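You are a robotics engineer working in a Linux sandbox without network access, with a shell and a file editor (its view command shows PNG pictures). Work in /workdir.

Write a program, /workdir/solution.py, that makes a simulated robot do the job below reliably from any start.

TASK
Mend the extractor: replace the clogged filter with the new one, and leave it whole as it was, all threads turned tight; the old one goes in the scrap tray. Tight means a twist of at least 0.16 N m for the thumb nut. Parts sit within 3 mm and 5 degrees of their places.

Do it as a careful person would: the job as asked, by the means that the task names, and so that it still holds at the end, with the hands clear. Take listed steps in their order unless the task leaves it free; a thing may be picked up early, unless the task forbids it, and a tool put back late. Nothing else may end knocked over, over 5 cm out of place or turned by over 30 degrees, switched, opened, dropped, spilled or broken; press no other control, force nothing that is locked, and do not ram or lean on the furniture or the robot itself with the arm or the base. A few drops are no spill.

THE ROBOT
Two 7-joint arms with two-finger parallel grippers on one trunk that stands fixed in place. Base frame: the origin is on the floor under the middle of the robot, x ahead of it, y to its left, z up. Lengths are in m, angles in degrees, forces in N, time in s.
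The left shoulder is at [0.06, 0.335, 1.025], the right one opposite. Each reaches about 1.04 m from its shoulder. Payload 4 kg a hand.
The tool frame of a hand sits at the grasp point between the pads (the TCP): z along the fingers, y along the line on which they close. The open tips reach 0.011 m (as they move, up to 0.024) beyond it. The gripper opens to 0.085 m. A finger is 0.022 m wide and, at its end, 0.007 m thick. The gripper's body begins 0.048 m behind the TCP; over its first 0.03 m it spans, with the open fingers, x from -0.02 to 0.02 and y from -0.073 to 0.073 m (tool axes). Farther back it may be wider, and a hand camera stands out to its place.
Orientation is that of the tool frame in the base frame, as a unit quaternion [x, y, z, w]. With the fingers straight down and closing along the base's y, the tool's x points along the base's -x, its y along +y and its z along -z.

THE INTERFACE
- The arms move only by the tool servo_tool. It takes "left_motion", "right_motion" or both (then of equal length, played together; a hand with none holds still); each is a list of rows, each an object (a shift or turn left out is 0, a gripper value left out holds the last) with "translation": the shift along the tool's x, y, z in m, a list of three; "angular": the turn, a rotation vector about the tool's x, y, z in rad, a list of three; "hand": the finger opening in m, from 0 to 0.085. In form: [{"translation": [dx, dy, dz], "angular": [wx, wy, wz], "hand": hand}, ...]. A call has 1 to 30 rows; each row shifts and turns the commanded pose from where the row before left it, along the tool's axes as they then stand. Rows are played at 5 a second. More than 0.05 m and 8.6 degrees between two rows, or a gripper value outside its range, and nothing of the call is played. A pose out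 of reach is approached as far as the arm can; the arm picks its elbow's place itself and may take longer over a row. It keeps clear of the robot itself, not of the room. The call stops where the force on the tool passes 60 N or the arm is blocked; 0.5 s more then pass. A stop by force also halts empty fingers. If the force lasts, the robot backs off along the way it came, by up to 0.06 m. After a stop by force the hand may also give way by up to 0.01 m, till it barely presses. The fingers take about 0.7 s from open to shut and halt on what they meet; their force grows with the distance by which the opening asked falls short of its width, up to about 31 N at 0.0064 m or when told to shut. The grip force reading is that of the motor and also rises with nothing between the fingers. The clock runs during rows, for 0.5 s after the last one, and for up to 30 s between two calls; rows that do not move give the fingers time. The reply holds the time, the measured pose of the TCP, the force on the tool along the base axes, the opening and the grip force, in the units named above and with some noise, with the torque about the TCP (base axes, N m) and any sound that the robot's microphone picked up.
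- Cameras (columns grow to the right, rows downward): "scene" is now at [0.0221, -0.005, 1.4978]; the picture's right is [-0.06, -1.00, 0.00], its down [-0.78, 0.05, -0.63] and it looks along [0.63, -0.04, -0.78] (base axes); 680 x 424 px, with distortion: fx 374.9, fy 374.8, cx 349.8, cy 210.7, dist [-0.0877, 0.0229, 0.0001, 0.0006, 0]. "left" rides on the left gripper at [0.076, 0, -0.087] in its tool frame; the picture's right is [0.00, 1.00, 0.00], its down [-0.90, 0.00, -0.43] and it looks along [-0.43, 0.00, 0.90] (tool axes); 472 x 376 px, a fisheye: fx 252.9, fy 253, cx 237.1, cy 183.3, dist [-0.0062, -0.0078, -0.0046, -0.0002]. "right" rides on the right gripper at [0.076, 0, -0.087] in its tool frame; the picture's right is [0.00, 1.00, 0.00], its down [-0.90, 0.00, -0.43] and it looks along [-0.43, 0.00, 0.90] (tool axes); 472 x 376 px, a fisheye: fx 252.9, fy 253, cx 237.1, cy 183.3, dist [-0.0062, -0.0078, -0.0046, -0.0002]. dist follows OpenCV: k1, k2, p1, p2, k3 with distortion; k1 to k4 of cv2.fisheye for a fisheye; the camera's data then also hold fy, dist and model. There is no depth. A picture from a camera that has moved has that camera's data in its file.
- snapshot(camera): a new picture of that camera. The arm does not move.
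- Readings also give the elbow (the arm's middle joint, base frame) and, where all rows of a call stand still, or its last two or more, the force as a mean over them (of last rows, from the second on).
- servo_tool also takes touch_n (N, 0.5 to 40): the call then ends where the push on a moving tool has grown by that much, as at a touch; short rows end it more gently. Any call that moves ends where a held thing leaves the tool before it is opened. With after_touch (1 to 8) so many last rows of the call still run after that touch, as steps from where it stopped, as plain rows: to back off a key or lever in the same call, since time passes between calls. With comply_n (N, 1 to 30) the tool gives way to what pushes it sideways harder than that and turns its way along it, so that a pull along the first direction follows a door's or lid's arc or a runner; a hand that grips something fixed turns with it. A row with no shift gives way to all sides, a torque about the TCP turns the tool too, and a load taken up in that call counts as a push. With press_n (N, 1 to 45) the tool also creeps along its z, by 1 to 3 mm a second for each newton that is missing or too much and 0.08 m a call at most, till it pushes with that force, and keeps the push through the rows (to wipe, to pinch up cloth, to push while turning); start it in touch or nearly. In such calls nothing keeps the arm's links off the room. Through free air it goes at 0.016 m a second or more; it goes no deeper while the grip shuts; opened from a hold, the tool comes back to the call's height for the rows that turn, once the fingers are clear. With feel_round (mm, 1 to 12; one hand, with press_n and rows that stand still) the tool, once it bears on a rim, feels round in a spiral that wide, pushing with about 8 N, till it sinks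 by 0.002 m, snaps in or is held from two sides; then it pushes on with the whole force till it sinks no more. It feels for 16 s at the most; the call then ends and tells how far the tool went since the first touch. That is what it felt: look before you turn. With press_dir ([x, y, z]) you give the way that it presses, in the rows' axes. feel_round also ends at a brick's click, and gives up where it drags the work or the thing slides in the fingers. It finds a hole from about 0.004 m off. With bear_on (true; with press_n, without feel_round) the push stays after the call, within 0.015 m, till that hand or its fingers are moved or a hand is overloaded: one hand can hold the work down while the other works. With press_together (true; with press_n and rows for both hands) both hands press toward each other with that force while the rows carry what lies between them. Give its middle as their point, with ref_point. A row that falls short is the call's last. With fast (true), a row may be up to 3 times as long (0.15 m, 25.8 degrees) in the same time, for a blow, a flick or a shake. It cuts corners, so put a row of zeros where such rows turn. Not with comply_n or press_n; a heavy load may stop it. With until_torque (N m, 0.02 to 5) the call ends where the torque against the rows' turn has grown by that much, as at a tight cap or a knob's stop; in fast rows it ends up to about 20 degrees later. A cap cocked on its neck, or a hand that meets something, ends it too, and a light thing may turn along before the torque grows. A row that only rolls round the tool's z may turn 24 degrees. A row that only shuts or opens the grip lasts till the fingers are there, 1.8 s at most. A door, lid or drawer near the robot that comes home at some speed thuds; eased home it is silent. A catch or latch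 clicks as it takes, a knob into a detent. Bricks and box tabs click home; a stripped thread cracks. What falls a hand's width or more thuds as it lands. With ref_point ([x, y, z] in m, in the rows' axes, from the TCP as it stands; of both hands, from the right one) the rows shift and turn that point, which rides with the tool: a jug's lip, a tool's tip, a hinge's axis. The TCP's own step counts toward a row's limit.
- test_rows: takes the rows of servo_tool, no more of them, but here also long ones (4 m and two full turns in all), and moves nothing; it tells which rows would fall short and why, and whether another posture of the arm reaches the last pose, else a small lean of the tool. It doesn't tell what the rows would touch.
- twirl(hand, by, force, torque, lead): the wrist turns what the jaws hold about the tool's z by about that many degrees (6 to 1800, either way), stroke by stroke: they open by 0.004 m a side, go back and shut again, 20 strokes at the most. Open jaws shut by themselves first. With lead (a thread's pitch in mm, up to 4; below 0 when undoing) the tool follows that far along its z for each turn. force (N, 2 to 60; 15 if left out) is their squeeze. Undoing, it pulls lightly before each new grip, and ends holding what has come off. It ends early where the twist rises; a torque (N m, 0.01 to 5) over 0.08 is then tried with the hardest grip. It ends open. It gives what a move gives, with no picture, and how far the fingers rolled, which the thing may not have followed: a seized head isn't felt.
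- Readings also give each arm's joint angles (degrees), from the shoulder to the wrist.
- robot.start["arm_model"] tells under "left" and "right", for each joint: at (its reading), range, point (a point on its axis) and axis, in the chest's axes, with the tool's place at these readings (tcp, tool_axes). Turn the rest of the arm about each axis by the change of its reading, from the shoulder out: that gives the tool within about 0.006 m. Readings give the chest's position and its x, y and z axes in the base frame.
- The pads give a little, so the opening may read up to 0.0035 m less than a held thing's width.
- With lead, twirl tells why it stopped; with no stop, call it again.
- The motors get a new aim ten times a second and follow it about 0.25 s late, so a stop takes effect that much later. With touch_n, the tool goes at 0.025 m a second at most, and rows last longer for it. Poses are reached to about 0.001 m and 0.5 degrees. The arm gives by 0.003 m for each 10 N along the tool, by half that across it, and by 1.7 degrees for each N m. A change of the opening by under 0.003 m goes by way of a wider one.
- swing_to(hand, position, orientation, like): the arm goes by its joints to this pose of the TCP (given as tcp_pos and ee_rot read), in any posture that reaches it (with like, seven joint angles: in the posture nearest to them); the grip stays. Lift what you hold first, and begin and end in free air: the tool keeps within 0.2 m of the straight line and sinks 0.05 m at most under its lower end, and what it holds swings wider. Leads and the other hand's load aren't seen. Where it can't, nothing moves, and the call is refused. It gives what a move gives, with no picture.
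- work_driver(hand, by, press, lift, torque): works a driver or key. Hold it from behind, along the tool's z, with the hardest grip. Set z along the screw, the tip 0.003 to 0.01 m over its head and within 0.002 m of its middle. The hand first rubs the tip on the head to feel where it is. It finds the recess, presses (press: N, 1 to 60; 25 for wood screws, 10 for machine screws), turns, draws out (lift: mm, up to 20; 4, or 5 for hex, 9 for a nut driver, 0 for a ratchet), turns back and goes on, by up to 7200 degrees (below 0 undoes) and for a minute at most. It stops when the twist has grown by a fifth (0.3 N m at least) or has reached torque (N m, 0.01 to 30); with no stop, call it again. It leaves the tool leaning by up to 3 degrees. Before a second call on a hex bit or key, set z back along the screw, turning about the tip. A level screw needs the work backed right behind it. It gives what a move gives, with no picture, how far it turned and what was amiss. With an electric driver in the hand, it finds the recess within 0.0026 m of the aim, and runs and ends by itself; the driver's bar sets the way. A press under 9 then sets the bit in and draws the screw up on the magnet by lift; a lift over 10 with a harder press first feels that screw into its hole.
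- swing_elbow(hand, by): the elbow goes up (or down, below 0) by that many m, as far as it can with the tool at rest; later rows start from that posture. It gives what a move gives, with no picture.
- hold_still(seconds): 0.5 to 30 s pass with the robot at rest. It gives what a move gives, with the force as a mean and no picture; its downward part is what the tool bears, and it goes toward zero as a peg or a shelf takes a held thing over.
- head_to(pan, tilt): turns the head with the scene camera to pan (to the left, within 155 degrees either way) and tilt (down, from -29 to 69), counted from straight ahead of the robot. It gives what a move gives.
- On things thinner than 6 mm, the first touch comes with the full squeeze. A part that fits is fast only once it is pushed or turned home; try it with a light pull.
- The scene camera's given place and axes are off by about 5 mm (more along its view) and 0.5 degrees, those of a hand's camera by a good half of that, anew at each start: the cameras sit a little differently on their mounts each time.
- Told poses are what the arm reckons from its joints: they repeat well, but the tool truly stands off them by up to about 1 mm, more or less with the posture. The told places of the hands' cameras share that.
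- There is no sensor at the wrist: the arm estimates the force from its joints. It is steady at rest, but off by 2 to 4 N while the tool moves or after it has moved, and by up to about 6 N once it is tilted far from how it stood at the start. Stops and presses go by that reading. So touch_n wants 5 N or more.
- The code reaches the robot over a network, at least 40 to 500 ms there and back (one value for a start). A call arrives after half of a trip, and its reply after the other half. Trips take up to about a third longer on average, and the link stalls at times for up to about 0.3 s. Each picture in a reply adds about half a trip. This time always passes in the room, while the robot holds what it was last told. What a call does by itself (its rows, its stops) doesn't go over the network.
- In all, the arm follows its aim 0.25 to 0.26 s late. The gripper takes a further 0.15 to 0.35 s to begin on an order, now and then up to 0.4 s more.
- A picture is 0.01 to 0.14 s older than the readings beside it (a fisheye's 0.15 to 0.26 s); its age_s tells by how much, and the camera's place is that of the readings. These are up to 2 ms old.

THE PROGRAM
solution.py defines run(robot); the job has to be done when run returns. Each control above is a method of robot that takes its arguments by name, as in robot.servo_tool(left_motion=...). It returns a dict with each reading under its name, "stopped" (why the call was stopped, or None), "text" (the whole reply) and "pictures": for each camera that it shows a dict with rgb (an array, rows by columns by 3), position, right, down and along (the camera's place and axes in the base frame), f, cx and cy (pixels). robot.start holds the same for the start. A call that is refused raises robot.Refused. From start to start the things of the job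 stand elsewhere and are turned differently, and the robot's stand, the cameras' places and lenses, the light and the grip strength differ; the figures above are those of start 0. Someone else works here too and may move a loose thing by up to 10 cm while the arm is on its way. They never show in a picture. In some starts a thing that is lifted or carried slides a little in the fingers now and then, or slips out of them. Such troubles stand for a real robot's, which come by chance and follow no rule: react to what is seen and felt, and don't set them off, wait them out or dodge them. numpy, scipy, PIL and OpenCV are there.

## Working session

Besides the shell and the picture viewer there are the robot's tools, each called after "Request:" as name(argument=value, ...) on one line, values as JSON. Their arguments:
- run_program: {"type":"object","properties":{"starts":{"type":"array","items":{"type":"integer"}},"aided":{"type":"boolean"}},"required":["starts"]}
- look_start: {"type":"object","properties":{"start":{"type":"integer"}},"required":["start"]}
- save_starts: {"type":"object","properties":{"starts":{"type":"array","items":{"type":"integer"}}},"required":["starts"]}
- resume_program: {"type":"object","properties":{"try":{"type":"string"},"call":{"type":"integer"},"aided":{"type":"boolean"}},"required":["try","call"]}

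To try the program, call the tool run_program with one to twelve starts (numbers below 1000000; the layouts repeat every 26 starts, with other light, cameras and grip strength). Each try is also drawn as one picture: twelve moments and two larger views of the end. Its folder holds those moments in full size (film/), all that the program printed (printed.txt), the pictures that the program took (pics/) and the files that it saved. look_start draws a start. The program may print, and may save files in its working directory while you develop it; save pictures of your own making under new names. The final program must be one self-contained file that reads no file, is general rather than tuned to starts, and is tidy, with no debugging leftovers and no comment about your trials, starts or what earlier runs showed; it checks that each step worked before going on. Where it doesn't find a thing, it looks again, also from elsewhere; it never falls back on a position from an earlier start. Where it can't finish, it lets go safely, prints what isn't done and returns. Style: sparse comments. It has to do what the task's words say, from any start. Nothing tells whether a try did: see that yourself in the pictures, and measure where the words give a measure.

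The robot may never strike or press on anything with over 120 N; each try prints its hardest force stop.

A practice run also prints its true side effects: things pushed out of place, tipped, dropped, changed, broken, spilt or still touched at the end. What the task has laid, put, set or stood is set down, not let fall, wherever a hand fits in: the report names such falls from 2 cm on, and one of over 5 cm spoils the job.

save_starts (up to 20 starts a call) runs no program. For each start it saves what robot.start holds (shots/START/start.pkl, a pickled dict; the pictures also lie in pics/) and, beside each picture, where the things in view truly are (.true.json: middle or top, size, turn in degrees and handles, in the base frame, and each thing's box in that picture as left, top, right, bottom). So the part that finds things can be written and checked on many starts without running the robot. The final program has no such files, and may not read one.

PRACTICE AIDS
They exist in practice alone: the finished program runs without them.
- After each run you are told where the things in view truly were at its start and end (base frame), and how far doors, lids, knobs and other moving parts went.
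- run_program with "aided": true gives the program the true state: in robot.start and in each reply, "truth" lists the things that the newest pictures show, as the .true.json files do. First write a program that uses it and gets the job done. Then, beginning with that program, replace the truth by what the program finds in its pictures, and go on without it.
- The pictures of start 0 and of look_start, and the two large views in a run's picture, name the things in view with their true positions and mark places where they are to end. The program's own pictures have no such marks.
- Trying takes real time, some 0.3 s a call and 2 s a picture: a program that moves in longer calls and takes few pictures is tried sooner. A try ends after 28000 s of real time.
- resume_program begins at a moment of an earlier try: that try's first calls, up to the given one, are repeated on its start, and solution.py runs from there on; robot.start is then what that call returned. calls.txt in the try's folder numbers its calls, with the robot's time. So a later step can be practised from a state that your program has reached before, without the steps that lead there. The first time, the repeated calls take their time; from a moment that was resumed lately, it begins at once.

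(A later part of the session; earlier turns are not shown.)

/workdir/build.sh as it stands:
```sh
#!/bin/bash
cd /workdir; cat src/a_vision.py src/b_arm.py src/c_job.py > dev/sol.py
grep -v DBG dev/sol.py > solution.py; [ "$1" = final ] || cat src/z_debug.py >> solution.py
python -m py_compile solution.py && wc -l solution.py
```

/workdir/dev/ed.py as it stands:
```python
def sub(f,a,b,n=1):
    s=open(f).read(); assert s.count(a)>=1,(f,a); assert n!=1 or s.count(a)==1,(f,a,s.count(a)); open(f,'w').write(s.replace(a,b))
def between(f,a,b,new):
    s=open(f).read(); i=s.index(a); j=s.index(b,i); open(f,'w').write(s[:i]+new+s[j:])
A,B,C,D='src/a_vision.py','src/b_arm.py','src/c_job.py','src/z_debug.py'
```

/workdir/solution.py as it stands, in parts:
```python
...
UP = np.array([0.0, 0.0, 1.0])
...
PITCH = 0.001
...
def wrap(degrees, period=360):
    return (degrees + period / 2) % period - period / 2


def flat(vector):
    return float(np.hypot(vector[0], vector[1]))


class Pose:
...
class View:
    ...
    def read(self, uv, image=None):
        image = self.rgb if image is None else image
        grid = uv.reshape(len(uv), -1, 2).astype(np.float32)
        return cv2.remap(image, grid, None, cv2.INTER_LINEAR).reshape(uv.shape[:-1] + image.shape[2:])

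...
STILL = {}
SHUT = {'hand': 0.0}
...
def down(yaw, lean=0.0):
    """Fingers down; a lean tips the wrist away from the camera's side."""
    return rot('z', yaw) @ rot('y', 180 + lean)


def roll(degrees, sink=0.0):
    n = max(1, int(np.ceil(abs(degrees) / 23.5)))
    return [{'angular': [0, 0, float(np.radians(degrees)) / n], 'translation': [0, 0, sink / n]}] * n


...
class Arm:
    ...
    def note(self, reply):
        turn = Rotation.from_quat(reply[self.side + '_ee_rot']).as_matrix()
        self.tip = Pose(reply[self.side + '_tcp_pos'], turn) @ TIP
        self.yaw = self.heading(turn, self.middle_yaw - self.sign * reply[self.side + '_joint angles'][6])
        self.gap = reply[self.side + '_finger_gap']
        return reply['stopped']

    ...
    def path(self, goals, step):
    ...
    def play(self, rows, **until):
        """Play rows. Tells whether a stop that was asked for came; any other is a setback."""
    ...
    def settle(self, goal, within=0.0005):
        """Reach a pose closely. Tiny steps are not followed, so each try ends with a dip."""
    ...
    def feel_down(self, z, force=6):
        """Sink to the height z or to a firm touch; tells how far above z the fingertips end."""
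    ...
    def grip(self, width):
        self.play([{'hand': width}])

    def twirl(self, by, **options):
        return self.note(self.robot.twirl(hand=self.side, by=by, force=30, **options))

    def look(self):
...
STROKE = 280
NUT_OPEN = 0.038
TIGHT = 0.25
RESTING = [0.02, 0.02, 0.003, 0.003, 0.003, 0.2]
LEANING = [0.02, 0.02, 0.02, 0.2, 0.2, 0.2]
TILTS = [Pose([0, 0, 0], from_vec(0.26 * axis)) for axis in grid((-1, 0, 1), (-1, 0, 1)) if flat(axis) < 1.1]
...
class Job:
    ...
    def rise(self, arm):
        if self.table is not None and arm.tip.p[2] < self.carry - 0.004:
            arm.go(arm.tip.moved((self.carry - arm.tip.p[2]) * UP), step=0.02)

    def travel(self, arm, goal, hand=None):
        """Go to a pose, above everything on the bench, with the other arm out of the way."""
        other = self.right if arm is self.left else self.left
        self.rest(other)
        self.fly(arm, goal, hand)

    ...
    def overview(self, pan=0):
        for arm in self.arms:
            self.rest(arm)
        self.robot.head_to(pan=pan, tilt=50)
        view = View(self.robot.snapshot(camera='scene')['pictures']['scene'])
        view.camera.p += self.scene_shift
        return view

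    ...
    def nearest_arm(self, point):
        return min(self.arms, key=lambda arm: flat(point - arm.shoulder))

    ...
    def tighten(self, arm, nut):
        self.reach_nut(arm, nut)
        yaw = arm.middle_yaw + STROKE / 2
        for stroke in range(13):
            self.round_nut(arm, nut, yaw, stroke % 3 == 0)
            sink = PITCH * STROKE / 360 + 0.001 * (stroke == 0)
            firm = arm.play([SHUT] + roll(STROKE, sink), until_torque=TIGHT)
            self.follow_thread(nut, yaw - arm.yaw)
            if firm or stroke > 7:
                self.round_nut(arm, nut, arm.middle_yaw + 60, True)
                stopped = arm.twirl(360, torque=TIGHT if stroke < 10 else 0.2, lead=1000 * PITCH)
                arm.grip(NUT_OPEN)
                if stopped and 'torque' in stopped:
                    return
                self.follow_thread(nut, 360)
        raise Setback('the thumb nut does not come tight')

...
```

```bash
cd /workdir; cat > dev/z_torque2.py <<'E'


def run(robot):
    log = open('torque.txt', 'w')
    def w(*a): print(*a, file=log, flush=True)
    job = Job(robot); job.table = 0.74
    truth = [t for t in job.overview() and robot.snapshot(camera='scene')['truth'] if t['name'] == 'thumb nut']
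    nuts = sorted((np.array(t['centre']) for t in truth), key=lambda c: -c[1])
    for k, c in enumerate(nuts):
        arm = job.nearest_arm(c); top = c + 0.009 * UP
        def yaw():
            T = [t for t in robot.snapshot(camera=arm.side)['truth'] if t['name'] == 'thumb nut']
            return int(wrap(-90 - min(T, key=lambda t: flat(t['centre'] - c))['yaw']))
        def do(rows, **kw):
            rep = robot.servo_tool(**{arm.side + '_motion': rows}, **kw); arm.note(rep)
            if 'sound' in rep['text'] or 'crack' in rep['text']: w('   TEXT', [l for l in rep['text'].split('\n') if 'sound' in l or 'crack' in l])
            return rep
        def tz(rep): return rep[arm.side + '_torque'][2]
        def turn_to(y):
            arm.grip(NUT_OPEN)
            if abs(arm.yaw - y) > 5: arm.play(roll(arm.yaw - y) + [STILL])
            arm.settle(Pose(top - 0.013 * UP, down(y)), 0.0008)
        y = arm.middle_yaw + 60
        job.travel(arm, Pose(top + 0.008 * UP, down(y)), NUT_OPEN)
        arm.settle(Pose(top + 0.004 * UP, down(y)), 0.001)
        arm.feel_down(top[2] - 0.013, 7); turn_to(y)
        rep = do([SHUT] + roll(-50) + [STILL]); w(arm.side, np.round(c, 3), 'grip', rep[arm.side + '_grip_force'], 'loosened', yaw())
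        if k == 0:
            out = []
            for step in range(13):
                a = do([SHUT] + roll(3) * 2 + [STILL] * 2); b = robot.hold_still(seconds=0.5) if step % 3 == 0 else a
                o = do([{'hand': 0.032}])
                out.append('%d:%.2f' % (yaw(), tz(a) - tz(o)) + ('(%.2f)' % (tz(b) - tz(o))) * (b is not a))
            w('  curve', *out)
        else:
            out = []
            for T in (0.16, 0.25, 0.32, 0.4):
                turn_to(y); rep = robot.twirl(hand=arm.side, by=120, force=30, torque=T, lead=1.0); arm.note(rep)
                out.append('%.2f->%d(r%s,%s)' % (T, yaw(), rep.get('fingers rolled'), 'T' if 'torque' in (rep['stopped'] or '') else rep['stopped']))
            w('  twirl', *out)
        turn_to(y - 100); do([SHUT] + roll(-60 - 20 * k) + [STILL]); out = [yaw()]
        turn_to(arm.middle_yaw + 140)
        rep = do([SHUT] + roll(STROKE, PITCH * STROKE / 360), until_torque=TIGHT); arm.grip(NUT_OPEN); out.append(yaw())
        turn_to(y); rep = robot.twirl(hand=arm.side, by=360, force=30, torque=TIGHT, lead=1.0); arm.note(rep); out.append(yaw())
        for _ in range(3):
            turn_to(y); do([SHUT] + roll(3) * 5 + [STILL, {'hand': NUT_OPEN}]); out.append(yaw())
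        w('  loose, stroke, twirl, 3 x snug', *out)
        job.rise(arm)
E
cat dev/final_030.py dev/z_torque2.py > solution.py; python -m py_compile solution.py
```

```text
(no output)
```

Request:
run_program(starts=[312,313,315,317,321,323], aided=true)

```text
start 312: the program ran to its end; ended at 253 s after 142 calls; force stops 0; side effects: none; picture: runs/034_start312/film.png
truly, at the start (base frame, m): new filter middle [0.57, -0.232, 0.752], turned 46.0 degrees; filter guard middle [0.648, 0.045, 0.83], turned -90.0 degrees; thumb nut middle [0.648, 0.118, 0.831], turned -90.0 degrees; thumb nut middle [0.648, -0.028, 0.831], turned -90.0 degrees; clogged filter middle [0.648, 0.045, 0.804], turned -90.0 degrees; scrap top [0.607, 0.272, 0.744], turned -86.0 degrees; scrap tray middle [0.607, 0.272, 0.755], turned -86.0 degrees; fume extractor middle [0.648, 0.045, 0.787], turned -90.0 degrees; green lead middle [0.523, 0.522, 0.742]; pink mailer left inner wall middle [0.598, -0.39, 0.741], turned to -0.0 degrees (shut 90.0, open 0.0)
truly, at the end (base frame, m): new filter middle [0.57, -0.232, 0.752], turned 46.0 degrees; filter guard middle [0.648, 0.045, 0.83], turned -90.0 degrees; thumb nut middle [0.648, 0.118, 0.831], turned -120.0 degrees; thumb nut middle [0.648, -0.028, 0.831], turned -119.0 degrees; clogged filter middle [0.648, 0.045, 0.804], turned -90.0 degrees; scrap top [0.607, 0.272, 0.744], turned -86.0 degrees; fume extractor middle [0.648, 0.045, 0.787], turned -90.0 degrees; leaflet middle [0.951, -0.065, 0.873], turned -77.0 degrees; green lead middle [0.523, 0.522, 0.742]; scrap tray middle [0.607, 0.272, 0.755], turned -86.0 degrees; red lead middle [0.623, 0.522, 0.742]; green plug middle [0.501,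 0.644, 0.746], turned -86.0 degrees; green plug middle [0.545, 0.644, 0.746], turned -98.0 degrees; pink mailer left inner wall middle [0.598, -0.39, 0.741], turned to -0.0 degrees (shut 90.0, open 0.0); pink mailer left wall top middle [0.598, -0.42, 0.741], turned to -0.0 degrees (shut 90.0, open 0.0)
truly, parts that move: pink mailer left inner wall turns from 90 (shut) to 0 (open) degrees: -0 at the start, -0 to -0 on the way, -0 at the end; pink mailer left front ear turns from 90 (shut) to 0 (open) degrees: -0 at the start, -0 to -0 on the way, -0 at the end; pink mailer left wall top turns from 90 (shut) to 0 (open) degrees: -0 at the start, -0 to -0 on the way, -0 at the end; pink mailer left outer wall turns from 90 (shut) to 0 (open) degrees: -0 at the start, -0 to -0 on the way, -0 at the end; pink mailer front wall turns from 90 (shut) to 0 (open) degrees: 0 at the start, 0 to 0 on the way, 0 at the end; pink mailer left back ear turns from 90 (shut) to 0 (open) degrees: 0 at the start, 0 to 0 on the way, 0 at the end

start 313: the program ran to its end; ended at 236 s after 142 calls; force stops 0; side effects: none; picture: runs/034_start313/film.png
truly, at the start (base frame, m): new filter middle [0.613, -0.253, 0.752], turned 132.0 degrees; filter guard middle [0.648, 0.045, 0.83], turned -90.0 degrees; thumb nut middle [0.648, 0.118, 0.831], turned -90.0 degrees; thumb nut middle [0.648, -0.028, 0.831], turned -90.0 degrees; clogged filter middle [0.648, 0.045, 0.804], turned -90.0 degrees; scrap top [0.594, 0.245, 0.744], turned -77.0 degrees; scrap tray middle [0.594, 0.245, 0.755], turned -77.0 degrees; fume extractor middle [0.648, 0.045, 0.787], turned -90.0 degrees; green lead middle [0.523, 0.522, 0.742]; pink mailer left inner wall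 middle [0.598, -0.39, 0.741], turned to -0.0 degrees (shut 90.0, open 0.0); pink mailer left wall top middle [0.598, -0.42, 0.741], turned to -0.0 degrees (shut 90.0, open 0.0); red lead middle [0.623, 0.522, 0.742]; pink mailer left front ear middle [0.52, -0.46, 0.741], turned to -0.0 degrees (shut 90.0, open 0.0); pink mailer left outer wall middle [0.598, -0.451, 0.741], turned to -0.0 degrees (shut 90.0, open 0.0)
truly, at the end (base frame, m): new filter middle [0.613, -0.253, 0.752], turned 132.0 degrees; filter guard middle [0.648, 0.045, 0.83], turned -90.0 degrees; thumb nut middle [0.648, 0.118, 0.831], turned -126.0 degrees; thumb nut middle [0.648, -0.028, 0.831], turned -120.0 degrees; clogged filter middle [0.648, 0.045, 0.804], turned -90.0 degrees; scrap top [0.594, 0.245, 0.744], turned -77.0 degrees; fume extractor middle [0.648, 0.045, 0.787], turned -90.0 degrees; leaflet middle [0.887, 0.058, 0.873], turned -97.0 degrees; scrap tray middle [0.594, 0.245, 0.755], turned -77.0 degrees; green lead middle [0.523, 0.522, 0.742]; red lead middle [0.623, 0.522, 0.742]; green plug middle [0.501, 0.644, 0.746], turned -86.0 degrees; green plug middle [0.545, 0.644, 0.746], turned -98.0 degrees; pink mailer left inner wall middle [0.598, -0.39, 0.741], turned to -0.0 degrees (shut 90.0, open 0.0); pink mailer left wall top middle [0.598, -0.42, 0.741], turned to -0.0 degrees (shut 90.0, open 0.0); red plug middle [0.645, 0.644, 0.746], turned -96.0 degrees
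truly, parts that move: pink mailer left inner wall turns from 90 (shut) to 0 (open) degrees: -0 at the start, -0 to -0 on the way, -0 at the end; pink mailer left wall top turns from 90 (shut) to 0 (open) degrees: -0 at the start, -0 to -0 on the way, -0 at the end; pink mailer left front ear turns from 90 (shut) to 0 (open) degrees: -0 at the start, -0 to -0 on the way, -0 at the end; pink mailer left outer wall turns from 90 (shut) to 0 (open) degrees: -0 at the start, -0 to -0 on the way, -0 at the end; pink mailer front wall turns from 90 (shut) to 0 (open) degrees: 0 at the start, 0 to 0 on the way, 0 at the end; pink mailer left back ear turns from 90 (shut) to 0 (open) degrees: 0 at the start, 0 to 0 on the way, 0 at the end

start 315: the program ran to its end; ended at 256 s after 136 calls; force stops 0; side effects: none; picture: runs/034_start315/film.png
truly, at the start (base frame, m): new filter middle [0.611, -0.206, 0.752], turned 24.0 degrees; filter guard middle [0.698, -0.005, 0.83], turned -90.0 degrees; thumb nut middle [0.698, 0.068, 0.831], turned -90.0 degrees; thumb nut middle [0.698, -0.078, 0.831], turned -90.0 degrees; clogged filter middle [0.698, -0.005, 0.804], turned -90.0 degrees; scrap top [0.651, 0.186, 0.744], turned -82.0 degrees; scrap tray middle [0.651, 0.186, 0.755], turned -82.0 degrees; fume extractor middle [0.698, -0.005, 0.787], turned -90.0 degrees
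truly, at the end (base frame, m): new filter middle [0.611, -0.206, 0.752], turned 24.0 degrees; filter guard middle [0.698, -0.005, 0.83], turned -90.0 degrees; thumb nut middle [0.698, 0.068, 0.831], turned -121.0 degrees; thumb nut middle [0.698, -0.078, 0.831], turned -120.0 degrees; clogged filter middle [0.698, -0.005, 0.804], turned -90.0 degrees; scrap top [0.651, 0.186, 0.744], turned -82.0 degrees; fume extractor middle [0.698, -0.005, 0.787], turned -90.0 degrees; leaflet middle [0.982, -0.011, 0.873], turned -75.0 degrees; scrap tray middle [0.651, 0.186, 0.755], turned -82.0 degrees; green lead middle [0.573, 0.472, 0.742]; green plug middle [0.551, 0.594, 0.746], turned -86.0 degrees; green plug middle [0.595, 0.594, 0.746], turned -98.0 degrees; red lead middle [0.673, 0.472, 0.742]; pink mailer left inner wall middle [0.648, -0.44, 0.741], turned to -0.0 degrees (shut 90.0, open 0.0); red plug middle [0.651, 0.594, 0.746], turned -82.0 degrees; pink mailer left wall top middle [0.648, -0.47, 0.741], turned to -0.0 degrees (shut 90.0, open 0.0)
truly, parts that move: pink mailer left front ear turns from 90 (shut) to 0 (open) degrees: -0 at the start, -0 to -0 on the way, -0 at the end; pink mailer left inner wall turns from 90 (shut) to 0 (open) degrees: -0 at the start, -0 to -0 on the way, -0 at the end; pink mailer left wall top turns from 90 (shut) to 0 (open) degrees: -0 at the start, -0 to -0 on the way, -0 at the end; pink mailer left outer wall turns from 90 (shut) to 0 (open) degrees: -0 at the start, -0 to -0 on the way, -0 at the end; pink mailer front wall turns from 90 (shut) to 0 (open) degrees: 0 at the start, 0 to 0 on the way, 0 at the end; pink mailer left back ear turns from 90 (shut) to 0 (open) degrees: 0 at the start, 0 to 0 on the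 way, 0 at the end

start 317: the program ran to its end; ended at 270 s after 139 calls; force stops 0; side effects: none; picture: runs/034_start317/film.png
truly, at the start (base frame, m): new filter middle [0.768, -0.233, 0.752], turned -75.0 degrees; filter guard middle [0.648, -0.005, 0.83], turned -90.0 degrees; thumb nut middle [0.648, 0.068, 0.831], turned -90.0 degrees; thumb nut middle [0.648, -0.078, 0.831], turned -90.0 degrees; clogged filter middle [0.648, -0.005, 0.804], turned -90.0 degrees; scrap top [0.605, 0.219, 0.744], turned -93.0 degrees; scrap tray middle [0.605, 0.219, 0.755], turned -93.0 degrees; green lead middle [0.523, 0.472, 0.742]; red lead middle [0.623, 0.472, 0.742]; fume extractor middle [0.648, -0.005, 0.787], turned -90.0 degrees
truly, at the end (base frame, m): new filter middle [0.768, -0.233, 0.752], turned -75.0 degrees; filter guard middle [0.648, -0.005, 0.83], turned -90.0 degrees; thumb nut middle [0.648, 0.068, 0.831], turned -119.0 degrees; thumb nut middle [0.648, -0.078, 0.831], turned -119.0 degrees; clogged filter middle [0.648, -0.005, 0.804], turned -90.0 degrees; scrap top [0.605, 0.219, 0.744], turned -93.0 degrees; fume extractor middle [0.648, -0.005, 0.787], turned -90.0 degrees; green lead middle [0.523, 0.472, 0.742]; scrap tray middle [0.605, 0.219, 0.755], turned -93.0 degrees; green plug middle [0.501, 0.594, 0.746], turned -86.0 degrees; red lead middle [0.623, 0.472, 0.742]; leaflet middle [1.004, -0.045, 0.873], turned -96.0 degrees; green plug middle [0.545, 0.594, 0.746], turned -98.0 degrees; red plug middle [0.601, 0.594, 0.746], turned -82.0 degrees; pink mailer left inner wall middle [0.598, -0.44, 0.741], turned to -0.0 degrees (shut 90.0, open 0.0); red plug middle [0.645, 0.594, 0.746],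 turned -96.0 degrees
truly, parts that move: pink mailer left front ear turns from 90 (shut) to 0 (open) degrees: -0 at the start, -0 to -0 on the way, -0 at the end; pink mailer left inner wall turns from 90 (shut) to 0 (open) degrees: -0 at the start, -0 to -0 on the way, -0 at the end; pink mailer left wall top turns from 90 (shut) to 0 (open) degrees: -0 at the start, -0 to -0 on the way, -0 at the end; pink mailer left outer wall turns from 90 (shut) to 0 (open) degrees: -0 at the start, -0 to -0 on the way, -0 at the end; pink mailer front wall turns from 90 (shut) to 0 (open) degrees: 0 at the start, 0 to 0 on the way, 0 at the end; pink mailer left back ear turns from 90 (shut) to 0 (open) degrees: 0 at the start, 0 to 0 on the way, 0 at the end

start 321: the program ran to its end; ended at 256 s after 134 calls; force stops 0; side effects: none; picture: runs/034_start321/film.png
truly, at the start (base frame, m): new filter middle [0.603, -0.299, 0.752], turned 10.0 degrees; filter guard middle [0.648, -0.055, 0.83], turned -90.0 degrees; thumb nut middle [0.648, 0.018, 0.831], turned -90.0 degrees; thumb nut middle [0.648, -0.128, 0.831], turned -90.0 degrees; clogged filter middle [0.648, -0.055, 0.804], turned -90.0 degrees; scrap top [0.687, 0.148, 0.744], turned -85.0 degrees; scrap tray middle [0.687, 0.148, 0.755], turned -85.0 degrees; fume extractor middle [0.648, -0.055, 0.787], turned -90.0 degrees; green lead middle [0.523, 0.422, 0.742]; red lead middle [0.623, 0.422, 0.742]; pink mailer left inner wall middle [0.598, -0.49, 0.741], turned to -0.0 degrees (shut 90.0, open 0.0)
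truly, at the end (base frame, m): new filter middle [0.603, -0.299, 0.752], turned 10.0 degrees; filter guard middle [0.648, -0.055, 0.83], turned -90.0 degrees; thumb nut middle [0.648, 0.018, 0.831], turned -122.0 degrees; thumb nut middle [0.648, -0.128, 0.831], turned -138.0 degrees; clogged filter middle [0.648, -0.055, 0.804], turned -90.0 degrees; scrap top [0.687, 0.148, 0.744], turned -85.0 degrees; fume extractor middle [0.648, -0.055, 0.787], turned -90.0 degrees; green lead middle [0.523, 0.422, 0.742]; scrap tray middle [0.687, 0.148, 0.755], turned -85.0 degrees; green plug middle [0.501, 0.544, 0.746], turned -86.0 degrees; green plug middle [0.545, 0.544, 0.746], turned -98.0 degrees; leaflet middle [0.986, -0.084, 0.873], turned -90.0 degrees; red lead middle [0.623, 0.422, 0.742]; red plug middle [0.601, 0.544, 0.746], turned -82.0 degrees; red plug middle [0.645, 0.544, 0.746], turned -96.0 degrees; pink mailer left inner wall middle [0.598, -0.49, 0.741], turned to -0.0 degrees (shut 90.0, open 0.0)
truly, parts that move: pink mailer left inner wall turns from 90 (shut) to 0 (open) degrees: -0 at the start, -0 to -0 on the way, -0 at the end; pink mailer left front ear turns from 90 (shut) to 0 (open) degrees: -0 at the start, -0 to -0 on the way, -0 at the end; pink mailer left wall top turns from 90 (shut) to 0 (open) degrees: -0 at the start, -0 to -0 on the way, -0 at the end; pink mailer left outer wall turns from 90 (shut) to 0 (open) degrees: -0 at the start, -0 to -0 on the way, -0 at the end; pink mailer front wall turns from 90 (shut) to 0 (open) degrees: 0 at the start, 0 to 0 on the way, 0 at the end; pink mailer left back ear turns from 90 (shut) to 0 (open) degrees: 0 at the start, 0 to 0 on the way, 0 at the end

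start 323: the program ran to its end; ended at 255 s after 138 calls; force stops 0; side effects: none; picture: runs/034_start323/film.png
truly, at the start (base frame, m): new filter middle [0.587, -0.255, 0.752], turned 91.0 degrees; filter guard middle [0.598, 0.045, 0.83], turned -90.0 degrees; thumb nut middle [0.598, 0.118, 0.831], turned -90.0 degrees; thumb nut middle [0.598, -0.028, 0.831], turned -90.0 degrees; clogged filter middle [0.598, 0.045, 0.804], turned -90.0 degrees; scrap top [0.683, 0.256, 0.744], turned -97.0 degrees; fume extractor middle [0.598, 0.045, 0.787], turned -90.0 degrees; pink mailer left inner wall middle [0.548, -0.39, 0.741], turned to -0.0 degrees (shut 90.0, open 0.0); pink mailer left wall top middle [0.548, -0.42, 0.741], turned to -0.0 degrees (shut 90.0, open 0.0); pink mailer left outer wall middle [0.548, -0.451, 0.741], turned to -0.0 degrees (shut 90.0, open 0.0); pink mailer left front ear middle [0.47, -0.459, 0.741], turned to -0.0 degrees (shut 90.0, open 0.0); pink mailer left back ear middle [0.626, -0.46, 0.741], turned to 0.0 degrees (shut 90.0, open 0.0); scrap tray middle [0.683, 0.256, 0.755], turned -97.0 degrees; pink mailer left lid wing middle [0.707, -0.467, 0.741], turned to 0.0 degrees (shut 90.0, open 0.0)
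truly, at the end (base frame, m): new filter middle [0.587, -0.255, 0.752], turned 91.0 degrees; filter guard middle [0.598, 0.045, 0.83], turned -90.0 degrees; thumb nut middle [0.598, 0.118, 0.831], turned -120.0 degrees; thumb nut middle [0.598, -0.028, 0.831], turned -120.0 degrees; clogged filter middle [0.598, 0.045, 0.804], turned -90.0 degrees; scrap top [0.683, 0.256, 0.744], turned -97.0 degrees; fume extractor middle [0.598, 0.045, 0.787], turned -90.0 degrees; green lead middle [0.473, 0.522, 0.742]; leaflet middle [0.911, 0.019, 0.873], turned -88.0 degrees; scrap tray middle [0.683, 0.256, 0.755], turned -97.0 degrees; red lead middle [0.573, 0.522, 0.742]; green plug middle [0.451, 0.644, 0.746], turned -86.0 degrees; green plug middle [0.495, 0.644, 0.746], turned -98.0 degrees; red plug middle [0.551, 0.644, 0.746], turned -82.0 degrees; pink mailer left inner wall middle [0.548, -0.39, 0.741], turned to -0.0 degrees (shut 90.0, open 0.0); pink mailer left wall top middle [0.548, -0.42, 0.741], turned to -0.0 degrees (shut 90.0, open 0.0)
truly, parts that move: pink mailer left inner wall turns from 90 (shut) to 0 (open) degrees: -0 at the start, -0 to -0 on the way, -0 at the end; pink mailer left wall top turns from 90 (shut) to 0 (open) degrees: -0 at the start, -0 to -0 on the way, -0 at the end; pink mailer left outer wall turns from 90 (shut) to 0 (open) degrees: -0 at the start, -0 to -0 on the way, -0 at the end; pink mailer left front ear turns from 90 (shut) to 0 (open) degrees: -0 at the start, -0 to -0 on the way, -0 at the end; pink mailer left back ear turns from 90 (shut) to 0 (open) degrees: 0 at the start, 0 to 0 on the way, 0 at the end; pink mailer left lid wing turns from 90 (shut) to 0 (open) degrees: 0 at the start, 0 to 0 on the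 way, 0 at the end; pink mailer front wall turns from 90 (shut) to 0 (open) degrees: 0 at the start, 0 to 0 on the way, 0 at the end
```

```bash
cd /workdir; for d in runs/034_*; do echo $d; cat $d/torque.txt; done
```

```text
runs/034_start312
left [0.648 0.118 0.831] grip 33.8 loosened -50
  curve -44:0.08(-0.02) -38:-0.01 -32:-0.03 -26:0.00(-0.02) -20:-0.04 -14:-0.04 -8:0.13(0.12) -2:0.14 4:0.06 10:0.15(0.06) 16:0.11 21:0.06 21:-0.11(0.16)
  loose, stroke, twirl, 3 x snug -36 29 29 30 30 30
right [ 0.648 -0.028  0.831] grip 33.3 loosened -50
  twirl 0.16->30(r67.0,T) 0.25->27(r12.0,T) 0.32->31(r1.0,T) 0.40->37(r17.0,T)
  loose, stroke, twirl, 3 x snug -24 32 26 28 29 29
runs/034_start313
left [0.648 0.118 0.831] grip 29.5 loosened -50
  curve -44:0.07(0.04) -38:-0.01 -32:-0.02 -26:0.01(-0.01) -20:0.02 -14:0.01 -8:0.01(-0.02) -2:0.03 4:0.04 9:0.05(0.07) 15:0.07 21:0.15 22:0.16(0.01)
  loose, stroke, twirl, 3 x snug -37 35 35 35 35 36
right [ 0.648 -0.028  0.831] grip 29.1 loosened -50
  twirl 0.16->31(r67.0,T) 0.25->22(r2.0,T) 0.32->28(r11.0,T) 0.40->38(r120.0,None)
  loose, stroke, twirl, 3 x snug -23 4 29 30 30 30
runs/034_start315
left [0.698 0.068 0.831] grip 32.8 loosened -50
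  curve -44:0.00(0.00) -38:0.03 -32:-0.14 -26:-0.07(-0.07) -20:-0.05 -14:-0.02 -8:0.06(0.03) -2:0.11 4:-0.11 10:-0.02(0.02) 15:0.07 21:0.26 26:0.13(0.12)
  loose, stroke, twirl, 3 x snug -34 26 23 30 30 30
right [ 0.698 -0.078  0.831] grip 32.8 loosened -50
  twirl 0.16->21(r61.0,T) 0.25->25(r1.0,T) 0.32->26(r1.0,T) 0.40->43(r120.0,None)
  loose, stroke, twirl, 3 x snug -23 18 22 29 30 30
runs/034_start317
left [0.648 0.068 0.831] grip 37.4 loosened -50
  curve -44:-0.06(-0.08) -38:0.01 -32:0.01 -26:0.06(0.03) -20:0.03 -14:-0.05 -8:-0.07(0.05) -2:0.03 4:0.04 10:0.24(0.10) 16:0.04 21:0.13 21:0.13(0.09)
  loose, stroke, twirl, 3 x snug -36 25 26 28 28 29
right [ 0.648 -0.078  0.831] grip 37.6 loosened -50
  twirl 0.16->23(r67.0,T) 0.25->29(r2.0,T) 0.32->26(r2.0,T) 0.40->35(r17.0,T)
  loose, stroke, twirl, 3 x snug -24 -1 21 28 29 29
runs/034_start321
left [0.648 0.018 0.831] grip 40.7 loosened -50
  curve -44:-0.01(-0.03) -38:-0.03 -32:0.03 -26:-0.06(-0.05) -20:0.04 -14:0.06 -8:0.01(0.03) -2:0.06 4:0.13 10:0.02(0.04) 16:0.27 21:0.12 27:0.31(0.09)
  loose, stroke, twirl, 3 x snug -33 30 26 30 31 32
right [ 0.648 -0.128  0.831] grip 40.8 loosened -50
  twirl 0.16->25(r67.0,T) 0.25->22(r2.0,T) 0.32->28(r1.0,T) 0.40->44(r21.0,T)
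  loose, stroke, twirl, 3 x snug -24 35 39 42 47 48
runs/034_start323
left [0.598 0.118 0.831] grip 43.5 loosened -50
  curve -44:0.04(0.02) -38:0.01 -32:0.01 -26:0.07(0.05) -20:0.06 -15:-0.05 -8:-0.08(0.01) -2:0.11 3:0.10 10:0.11(0.10) 15:-0.10 21:0.10 26:0.09(0.13)
  loose, stroke, twirl, 3 x snug -34 26 26 29 29 30
right [ 0.598 -0.028  0.831] grip 42.7 loosened -50
  twirl 0.16->23(r67.0,T) 0.25->22(r2.0,T) 0.32->37(r11.0,T) 0.40->45(r120.0,None)
  loose, stroke, twirl, 3 x snug -22 13 25 29 29 30
```

```bash
cd /workdir; python - <<'E'
s=open('dev/z_torque2.py').read()
a=s.index("        if k == 0:"); b=s.index("        job.rise(arm)")
s=s[:a]+"""        def twirl(**kw):
            rep = robot.twirl(hand=arm.side, lead=1.0, **kw); arm.note(rep)
            odd = [l for l in rep['text'].split('\\n') if 'sound' in l or 'crack' in l]
            return '%d(r%s,%s%s)' % (yaw(), rep.get('fingers rolled'), 'T' if 'torque' in (rep['stopped'] or '') else rep['stopped'], odd or '')
        if k == 0:
            out = []
            for T in (0.16, 0.25, 0.16, 0.25, 0.32):
                do(roll(-20 - yaw()) + [STILL] * 2)
                rep = do(roll(2) * 30, until_torque=T); out.append('%.2f->%d%s' % (T, yaw(), '' if rep['stopped'] else '(no stop)'))
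            w('  slow', *out)
            turn_to(y); w('  abuse', twirl(by=360, force=60, torque=3), 'dz', round(1000 * (arm.tip.p[2] - top[2] + 0.013), 1))
            turn_to(y); do([SHUT] + roll(-60) + [STILL]); w('  loose', yaw()); turn_to(y); w('  again', twirl(by=360, force=30, torque=0.25))
        else:
            for j in range(3):
                if j: turn_to(y - 100); do([SHUT] + roll(-80 - 10 * j) + [STILL])
                turn_to(arm.middle_yaw + 140)
                do([SHUT] + roll(STROKE, PITCH * STROKE / 360), until_torque=TIGHT); turn_to(y)
                w('  0.25, 0.4:', twirl(by=360, force=30, torque=TIGHT), twirl(by=60, force=30, torque=0.4))
        arm.grip(NUT_OPEN)
"""+s[b:]
open('dev/z_torque3.py','w').write(s)
E
cat dev/final_030.py dev/z_torque3.py > solution.py; python -m py_compile solution.py
```

```text
(no output)
```

Request:
run_program(starts=[313,314,321,323], aided=true)

```text
start 313: the program ran to its end; ended at 248 s after 96 calls; force stops 0; side effects: none; picture: runs/035_start313/film.png
truly, at the start (base frame, m): new filter middle [0.613, -0.253, 0.752], turned 132.0 degrees; filter guard middle [0.648, 0.045, 0.83], turned -90.0 degrees; thumb nut middle [0.648, 0.118, 0.831], turned -90.0 degrees; thumb nut middle [0.648, -0.028, 0.831], turned -90.0 degrees; clogged filter middle [0.648, 0.045, 0.804], turned -90.0 degrees; scrap top [0.594, 0.245, 0.744], turned -77.0 degrees; scrap tray middle [0.594, 0.245, 0.755], turned -77.0 degrees; fume extractor middle [0.648, 0.045, 0.787], turned -90.0 degrees; green lead middle [0.523, 0.522, 0.742]; pink mailer left inner wall middle [0.598, -0.39, 0.741], turned to -0.0 degrees (shut 90.0, open 0.0); pink mailer left wall top middle [0.598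, -0.42, 0.741], turned to -0.0 degrees (shut 90.0, open 0.0); red lead middle [0.623, 0.522, 0.742]; pink mailer left front ear middle [0.52, -0.46, 0.741], turned to -0.0 degrees (shut 90.0, open 0.0); pink mailer left outer wall middle [0.598, -0.451, 0.741], turned to -0.0 degrees (shut 90.0, open 0.0)
truly, at the end (base frame, m): new filter middle [0.613, -0.253, 0.752], turned 132.0 degrees; filter guard middle [0.648, 0.045, 0.83], turned -90.0 degrees; thumb nut middle [0.648, 0.118, 0.831], turned -110.0 degrees; thumb nut middle [0.648, -0.028, 0.831], turned -125.0 degrees; clogged filter middle [0.648, 0.045, 0.804], turned -90.0 degrees; scrap top [0.594, 0.245, 0.744], turned -77.0 degrees; fume extractor middle [0.648, 0.045, 0.787], turned -90.0 degrees; leaflet middle [0.887, 0.058, 0.873], turned -97.0 degrees; scrap tray middle [0.594, 0.245, 0.755], turned -77.0 degrees; green lead middle [0.523, 0.522, 0.742]; red lead middle [0.623, 0.522, 0.742]; green plug middle [0.501, 0.644, 0.746], turned -86.0 degrees; green plug middle [0.545, 0.644, 0.746], turned -98.0 degrees; pink mailer left inner wall middle [0.598, -0.39, 0.741], turned to -0.0 degrees (shut 90.0, open 0.0); red plug middle [0.601, 0.644, 0.746], turned -82.0 degrees; pink mailer left wall top middle [0.598, -0.42, 0.741], turned to -0.0 degrees (shut 90.0, open 0.0)
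truly, parts that move: pink mailer left inner wall turns from 90 (shut) to 0 (open) degrees: -0 at the start, -0 to -0 on the way, -0 at the end; pink mailer left wall top turns from 90 (shut) to 0 (open) degrees: -0 at the start, -0 to -0 on the way, -0 at the end; pink mailer left front ear turns from 90 (shut) to 0 (open) degrees: -0 at the start, -0 to -0 on the way, -0 at the end; pink mailer left outer wall turns from 90 (shut) to 0 (open) degrees: -0 at the start, -0 to -0 on the way, -0 at the end; pink mailer front wall turns from 90 (shut) to 0 (open) degrees: 0 at the start, 0 to 0 on the way, 0 at the end; pink mailer left back ear turns from 90 (shut) to 0 (open) degrees: 0 at the start, 0 to 0 on the way, 0 at the end

start 314: the program ran to its end; ended at 276 s after 96 calls; force stops 0; side effects: none; picture: runs/035_start314/film.png
truly, at the start (base frame, m): new filter middle [0.706, -0.274, 0.752], turned 174.0 degrees; filter guard middle [0.698, -0.055, 0.83], turned -90.0 degrees; thumb nut middle [0.698, 0.018, 0.831], turned -90.0 degrees; thumb nut middle [0.698, -0.128, 0.831], turned -90.0 degrees; clogged filter middle [0.698, -0.055, 0.804], turned -90.0 degrees; scrap top [0.71, 0.158, 0.744], turned -96.0 degrees; scrap tray middle [0.71, 0.158, 0.755], turned -96.0 degrees; fume extractor middle [0.698, -0.055, 0.787], turned -90.0 degrees
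truly, at the end (base frame, m): new filter middle [0.706, -0.274, 0.752], turned 174.0 degrees; filter guard middle [0.698, -0.055, 0.83], turned -90.0 degrees; thumb nut middle [0.698, 0.018, 0.831], turned -115.0 degrees; thumb nut middle [0.698, -0.128, 0.831], turned -129.0 degrees; clogged filter middle [0.698, -0.055, 0.804], turned -90.0 degrees; scrap top [0.71, 0.158, 0.744], turned -96.0 degrees; fume extractor middle [0.698, -0.055, 0.787], turned -90.0 degrees; leaflet middle [0.943, -0.046, 0.873], turned -85.0 degrees; green lead middle [0.573, 0.422, 0.742]; scrap tray middle [0.71, 0.158, 0.755], turned -96.0 degrees; green plug middle [0.551, 0.544, 0.746], turned -86.0 degrees; green plug middle [0.595, 0.544, 0.746], turned -98.0 degrees; red lead middle [0.673, 0.422, 0.742]; red plug middle [0.651, 0.544, 0.746], turned -82.0 degrees; pink mailer left inner wall middle [0.648, -0.49, 0.741], turned to -0.0 degrees (shut 90.0, open 0.0); red plug middle [0.695, 0.544, 0.746], turned -96.0 degrees
truly, parts that move: pink mailer left front ear turns from 90 (shut) to 0 (open) degrees: -0 at the start, -0 to -0 on the way, -0 at the end; pink mailer left inner wall turns from 90 (shut) to 0 (open) degrees: -0 at the start, -0 to -0 on the way, -0 at the end; pink mailer left wall top turns from 90 (shut) to 0 (open) degrees: -0 at the start, -0 to -0 on the way, -0 at the end; pink mailer left outer wall turns from 90 (shut) to 0 (open) degrees: -0 at the start, -0 to -0 on the way, -0 at the end; pink mailer front wall turns from 90 (shut) to 0 (open) degrees: 0 at the start, 0 to 0 on the way, 0 at the end; pink mailer left back ear turns from 90 (shut) to 0 (open) degrees: 0 at the start, 0 to 0 on the way, 0 at the end

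start 321: the program ran to its end; ended at 265 s after 93 calls; force stops 0; side effects: none; picture: runs/035_start321/film.png
truly, at the start (base frame, m): new filter middle [0.603, -0.299, 0.752], turned 10.0 degrees; filter guard middle [0.648, -0.055, 0.83], turned -90.0 degrees; thumb nut middle [0.648, 0.018, 0.831], turned -90.0 degrees; thumb nut middle [0.648, -0.128, 0.831], turned -90.0 degrees; clogged filter middle [0.648, -0.055, 0.804], turned -90.0 degrees; scrap top [0.687, 0.148, 0.744], turned -85.0 degrees; scrap tray middle [0.687, 0.148, 0.755], turned -85.0 degrees; fume extractor middle [0.648, -0.055, 0.787], turned -90.0 degrees; green lead middle [0.523, 0.422, 0.742]; red lead middle [0.623, 0.422, 0.742]; pink mailer left inner wall middle [0.598, -0.49, 0.741], turned to -0.0 degrees (shut 90.0, open 0.0)
truly, at the end (base frame, m): new filter middle [0.603, -0.299, 0.752], turned 10.0 degrees; filter guard middle [0.648, -0.055, 0.83], turned -90.0 degrees; thumb nut middle [0.648, 0.018, 0.831], turned -113.0 degrees; thumb nut middle [0.648, -0.128, 0.831], turned -124.0 degrees; clogged filter middle [0.648, -0.055, 0.804], turned -90.0 degrees; scrap top [0.687, 0.148, 0.744], turned -85.0 degrees; fume extractor middle [0.648, -0.055, 0.787], turned -90.0 degrees; green lead middle [0.523, 0.422, 0.742]; scrap tray middle [0.687, 0.148, 0.755], turned -85.0 degrees; green plug middle [0.501, 0.544, 0.746], turned -86.0 degrees; green plug middle [0.545, 0.544, 0.746], turned -98.0 degrees; leaflet middle [0.986, -0.084, 0.873], turned -90.0 degrees; red lead middle [0.623, 0.422, 0.742]; red plug middle [0.601, 0.544, 0.746], turned -82.0 degrees; red plug middle [0.645, 0.544, 0.746], turned -96.0 degrees;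 pink mailer left inner wall middle [0.598, -0.49, 0.741], turned to -0.0 degrees (shut 90.0, open 0.0)
truly, parts that move: pink mailer left inner wall turns from 90 (shut) to 0 (open) degrees: -0 at the start, -0 to -0 on the way, -0 at the end; pink mailer left front ear turns from 90 (shut) to 0 (open) degrees: -0 at the start, -0 to -0 on the way, -0 at the end; pink mailer left wall top turns from 90 (shut) to 0 (open) degrees: -0 at the start, -0 to -0 on the way, -0 at the end; pink mailer left outer wall turns from 90 (shut) to 0 (open) degrees: -0 at the start, -0 to -0 on the way, -0 at the end; pink mailer front wall turns from 90 (shut) to 0 (open) degrees: 0 at the start, 0 to 0 on the way, 0 at the end; pink mailer left back ear turns from 90 (shut) to 0 (open) degrees: 0 at the start, 0 to 0 on the way, 0 at the end

start 323: the program ran to its end; ended at 267 s after 95 calls; force stops 0; side effects: none; picture: runs/035_start323/film.png
truly, at the start (base frame, m): new filter middle [0.587, -0.255, 0.752], turned 91.0 degrees; filter guard middle [0.598, 0.045, 0.83], turned -90.0 degrees; thumb nut middle [0.598, 0.118, 0.831], turned -90.0 degrees; thumb nut middle [0.598, -0.028, 0.831], turned -90.0 degrees; clogged filter middle [0.598, 0.045, 0.804], turned -90.0 degrees; scrap top [0.683, 0.256, 0.744], turned -97.0 degrees; fume extractor middle [0.598, 0.045, 0.787], turned -90.0 degrees; pink mailer left inner wall middle [0.548, -0.39, 0.741], turned to -0.0 degrees (shut 90.0, open 0.0); pink mailer left wall top middle [0.548, -0.42, 0.741], turned to -0.0 degrees (shut 90.0, open 0.0); pink mailer left outer wall middle [0.548, -0.451, 0.741], turned to -0.0 degrees (shut 90.0, open 0.0); pink mailer left front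 ear middle [0.47, -0.459, 0.741], turned to -0.0 degrees (shut 90.0, open 0.0); pink mailer left back ear middle [0.626, -0.46, 0.741], turned to 0.0 degrees (shut 90.0, open 0.0); scrap tray middle [0.683, 0.256, 0.755], turned -97.0 degrees; pink mailer left lid wing middle [0.707, -0.467, 0.741], turned to 0.0 degrees (shut 90.0, open 0.0)
truly, at the end (base frame, m): new filter middle [0.587, -0.255, 0.752], turned 91.0 degrees; filter guard middle [0.598, 0.045, 0.83], turned -90.0 degrees; thumb nut middle [0.598, 0.118, 0.831], turned -116.0 degrees; thumb nut middle [0.598, -0.028, 0.831], turned -128.0 degrees; clogged filter middle [0.598, 0.045, 0.804], turned -90.0 degrees; scrap top [0.683, 0.256, 0.744], turned -97.0 degrees; fume extractor middle [0.598, 0.045, 0.787], turned -90.0 degrees; green lead middle [0.473, 0.522, 0.742]; leaflet middle [0.911, 0.019, 0.873], turned -88.0 degrees; scrap tray middle [0.683, 0.256, 0.755], turned -97.0 degrees; red lead middle [0.573, 0.522, 0.742]; green plug middle [0.451, 0.644, 0.746], turned -86.0 degrees; green plug middle [0.495, 0.644, 0.746], turned -98.0 degrees; red plug middle [0.551, 0.644, 0.746], turned -82.0 degrees; pink mailer left inner wall middle [0.548, -0.39, 0.741], turned to -0.0 degrees (shut 90.0, open 0.0); red plug middle [0.595, 0.644, 0.746], turned -96.0 degrees
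truly, parts that move: pink mailer left inner wall turns from 90 (shut) to 0 (open) degrees: -0 at the start, -0 to -0 on the way, -0 at the end; pink mailer left wall top turns from 90 (shut) to 0 (open) degrees: -0 at the start, -0 to -0 on the way, -0 at the end; pink mailer left outer wall turns from 90 (shut) to 0 (open) degrees: -0 at the start, -0 to -0 on the way, -0 at the end; pink mailer left front ear turns from 90 (shut) to 0 (open) degrees: -0 at the start, -0 to -0 on the way, -0 at the end; pink mailer left back ear turns from 90 (shut) to 0 (open) degrees: 0 at the start, 0 to 0 on the way, 0 at the end; pink mailer left lid wing turns from 90 (shut) to 0 (open) degrees: 0 at the start, 0 to 0 on the way, 0 at the end; pink mailer front wall turns from 90 (shut) to 0 (open) degrees: 0 at the start, 0 to 0 on the way, 0 at the end
```

```bash
cd /workdir; for d in runs/035_*; do echo $d; cat $d/torque.txt; done
```

```text
runs/035_start313
left [0.648 0.118 0.831] grip 29.1 loosened -50
  slow 0.16->10 0.25->13 0.16->10 0.25->16 0.32->24(no stop)
  abuse 39(r360.0,None) dz -0.6
  loose -13
  again 20(r21.0,T)
right [ 0.648 -0.028  0.831] grip 28.6 loosened -50
  0.25, 0.4: 37(r1.0,T) 37(r22.0,T)
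  0.25, 0.4: 28(r1.0,T) 36(r2.0,T)
  0.25, 0.4: 24(r1.0,T) 35(r2.0,T)
runs/035_start314
left [0.698 0.018 0.831] grip 30.5 loosened -50
  slow 0.16->7 0.25->23 0.16->12 0.25->25 0.32->28
  abuse 42(r360.0,None) dz -0.8
  loose -13
  again 25(r21.0,T)
right [ 0.698 -0.128  0.831] grip 31.3 loosened -50
  0.25, 0.4: 26(r1.0,T) 35(r1.0,T)
  0.25, 0.4: 21(r2.0,T) 35(r2.0,T)
  0.25, 0.4: 28(r2.0,T) 39(r1.0,T)
runs/035_start321
left [0.648 0.018 0.831] grip 41.1 loosened -50
  slow 0.16->9 0.25->27 0.16->14 0.25->19 0.32->26
  abuse 48(r210.0,it turns too hard, or the strokes slip, at about 0.92 N m) dz -0.3
  loose -11
  again 23(r21.0,T)
right [ 0.648 -0.128  0.831] grip 41.1 loosened -50
  0.25, 0.4: 24(r1.0,T) 34(r1.0,T)
  0.25, 0.4: 28(r11.0,T) 47(r60.0,None)
  0.25, 0.4: 22(r1.0,T) 34(r2.0,T)
runs/035_start323
left [0.598 0.118 0.831] grip 42.6 loosened -50
  slow 0.16->16 0.25->22 0.16->5 0.25->21 0.32->25
  abuse 45(r240.0,it turns too hard, or the strokes slip, at about 0.63 N m) dz -0.5
  loose -12
  again 26(r21.0,T)
right [ 0.598 -0.028  0.831] grip 42.8 loosened -50
  0.25, 0.4: 27(r2.0,T) 43(r2.0,T)
  0.25, 0.4: 44(r1.0,T) 45(r60.0,None)
  0.25, 0.4: 24(r2.0,T) 38(r1.0,T)
```

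```bash
cd /workdir && python - <<'E'
import sys; sys.path[:0]=['dev']
from ed import *
sub(B,"""    def twirl(self, by, **options):
        return self.note(self.robot.twirl(hand=self.side, by=by, force=30, **options))
""","""    def twirl(self, by, torque):
        \"\"\"Turn a nut further on; tells whether the twist rose to the torque.\"\"\"
        stopped = self.note(self.robot.twirl(hand=self.side, by=by, force=30, torque=torque, lead=1000 * PITCH))
        return 'torque' in (stopped or '')
""")
sub(C,"""TIGHT = 0.25
""","""TIGHT = 0.25
PINCHED = 0.4
""")
sub(C,"""                stopped = arm.twirl(360, torque=TIGHT if stroke < 10 else 0.2, lead=1000 * PITCH)
                arm.grip(NUT_OPEN)
                if stopped and 'torque' in stopped:
""","""                torque = TIGHT if stroke < 10 else 0.2
                # The twist is only estimated, so a tight nut is pinched up further, or till the fingers slip.
                tight = arm.twirl(360, torque) and (arm.twirl(60, PINCHED) or arm.twirl(360, torque))
                arm.grip(NUT_OPEN)
                if tight:
""")
E
./build.sh final; diff dev/final_030.py solution.py; awk 'length>120' solution.py; cp solution.py dev/final_036.py; rm -rf dev/src_036; cp -r src dev/src_036; md5sum solution.py
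```

```text
1673 solution.py
645,646c645,648
<     def twirl(self, by, **options):
<         return self.note(self.robot.twirl(hand=self.side, by=by, force=30, **options))
---
>     def twirl(self, by, torque):
>         """Turn a nut further on; tells whether the twist rose to the torque."""
>         stopped = self.note(self.robot.twirl(hand=self.side, by=by, force=30, torque=torque, lead=1000 * PITCH))
>         return 'torque' in (stopped or '')
811a814
> PINCHED = 0.4
1507c1510,1512
<                 stopped = arm.twirl(360, torque=TIGHT if stroke < 10 else 0.2, lead=1000 * PITCH)
---
>                 torque = TIGHT if stroke < 10 else 0.2
>                 # The twist is only estimated, so a tight nut is pinched up further, or till the fingers slip.
>                 tight = arm.twirl(360, torque) and (arm.twirl(60, PINCHED) or arm.twirl(360, torque))
1509c1514
<                 if stopped and 'torque' in stopped:
---
>                 if tight:
9e9aeb78d49f3ed0156c35fcf0296d11  solution.py
```

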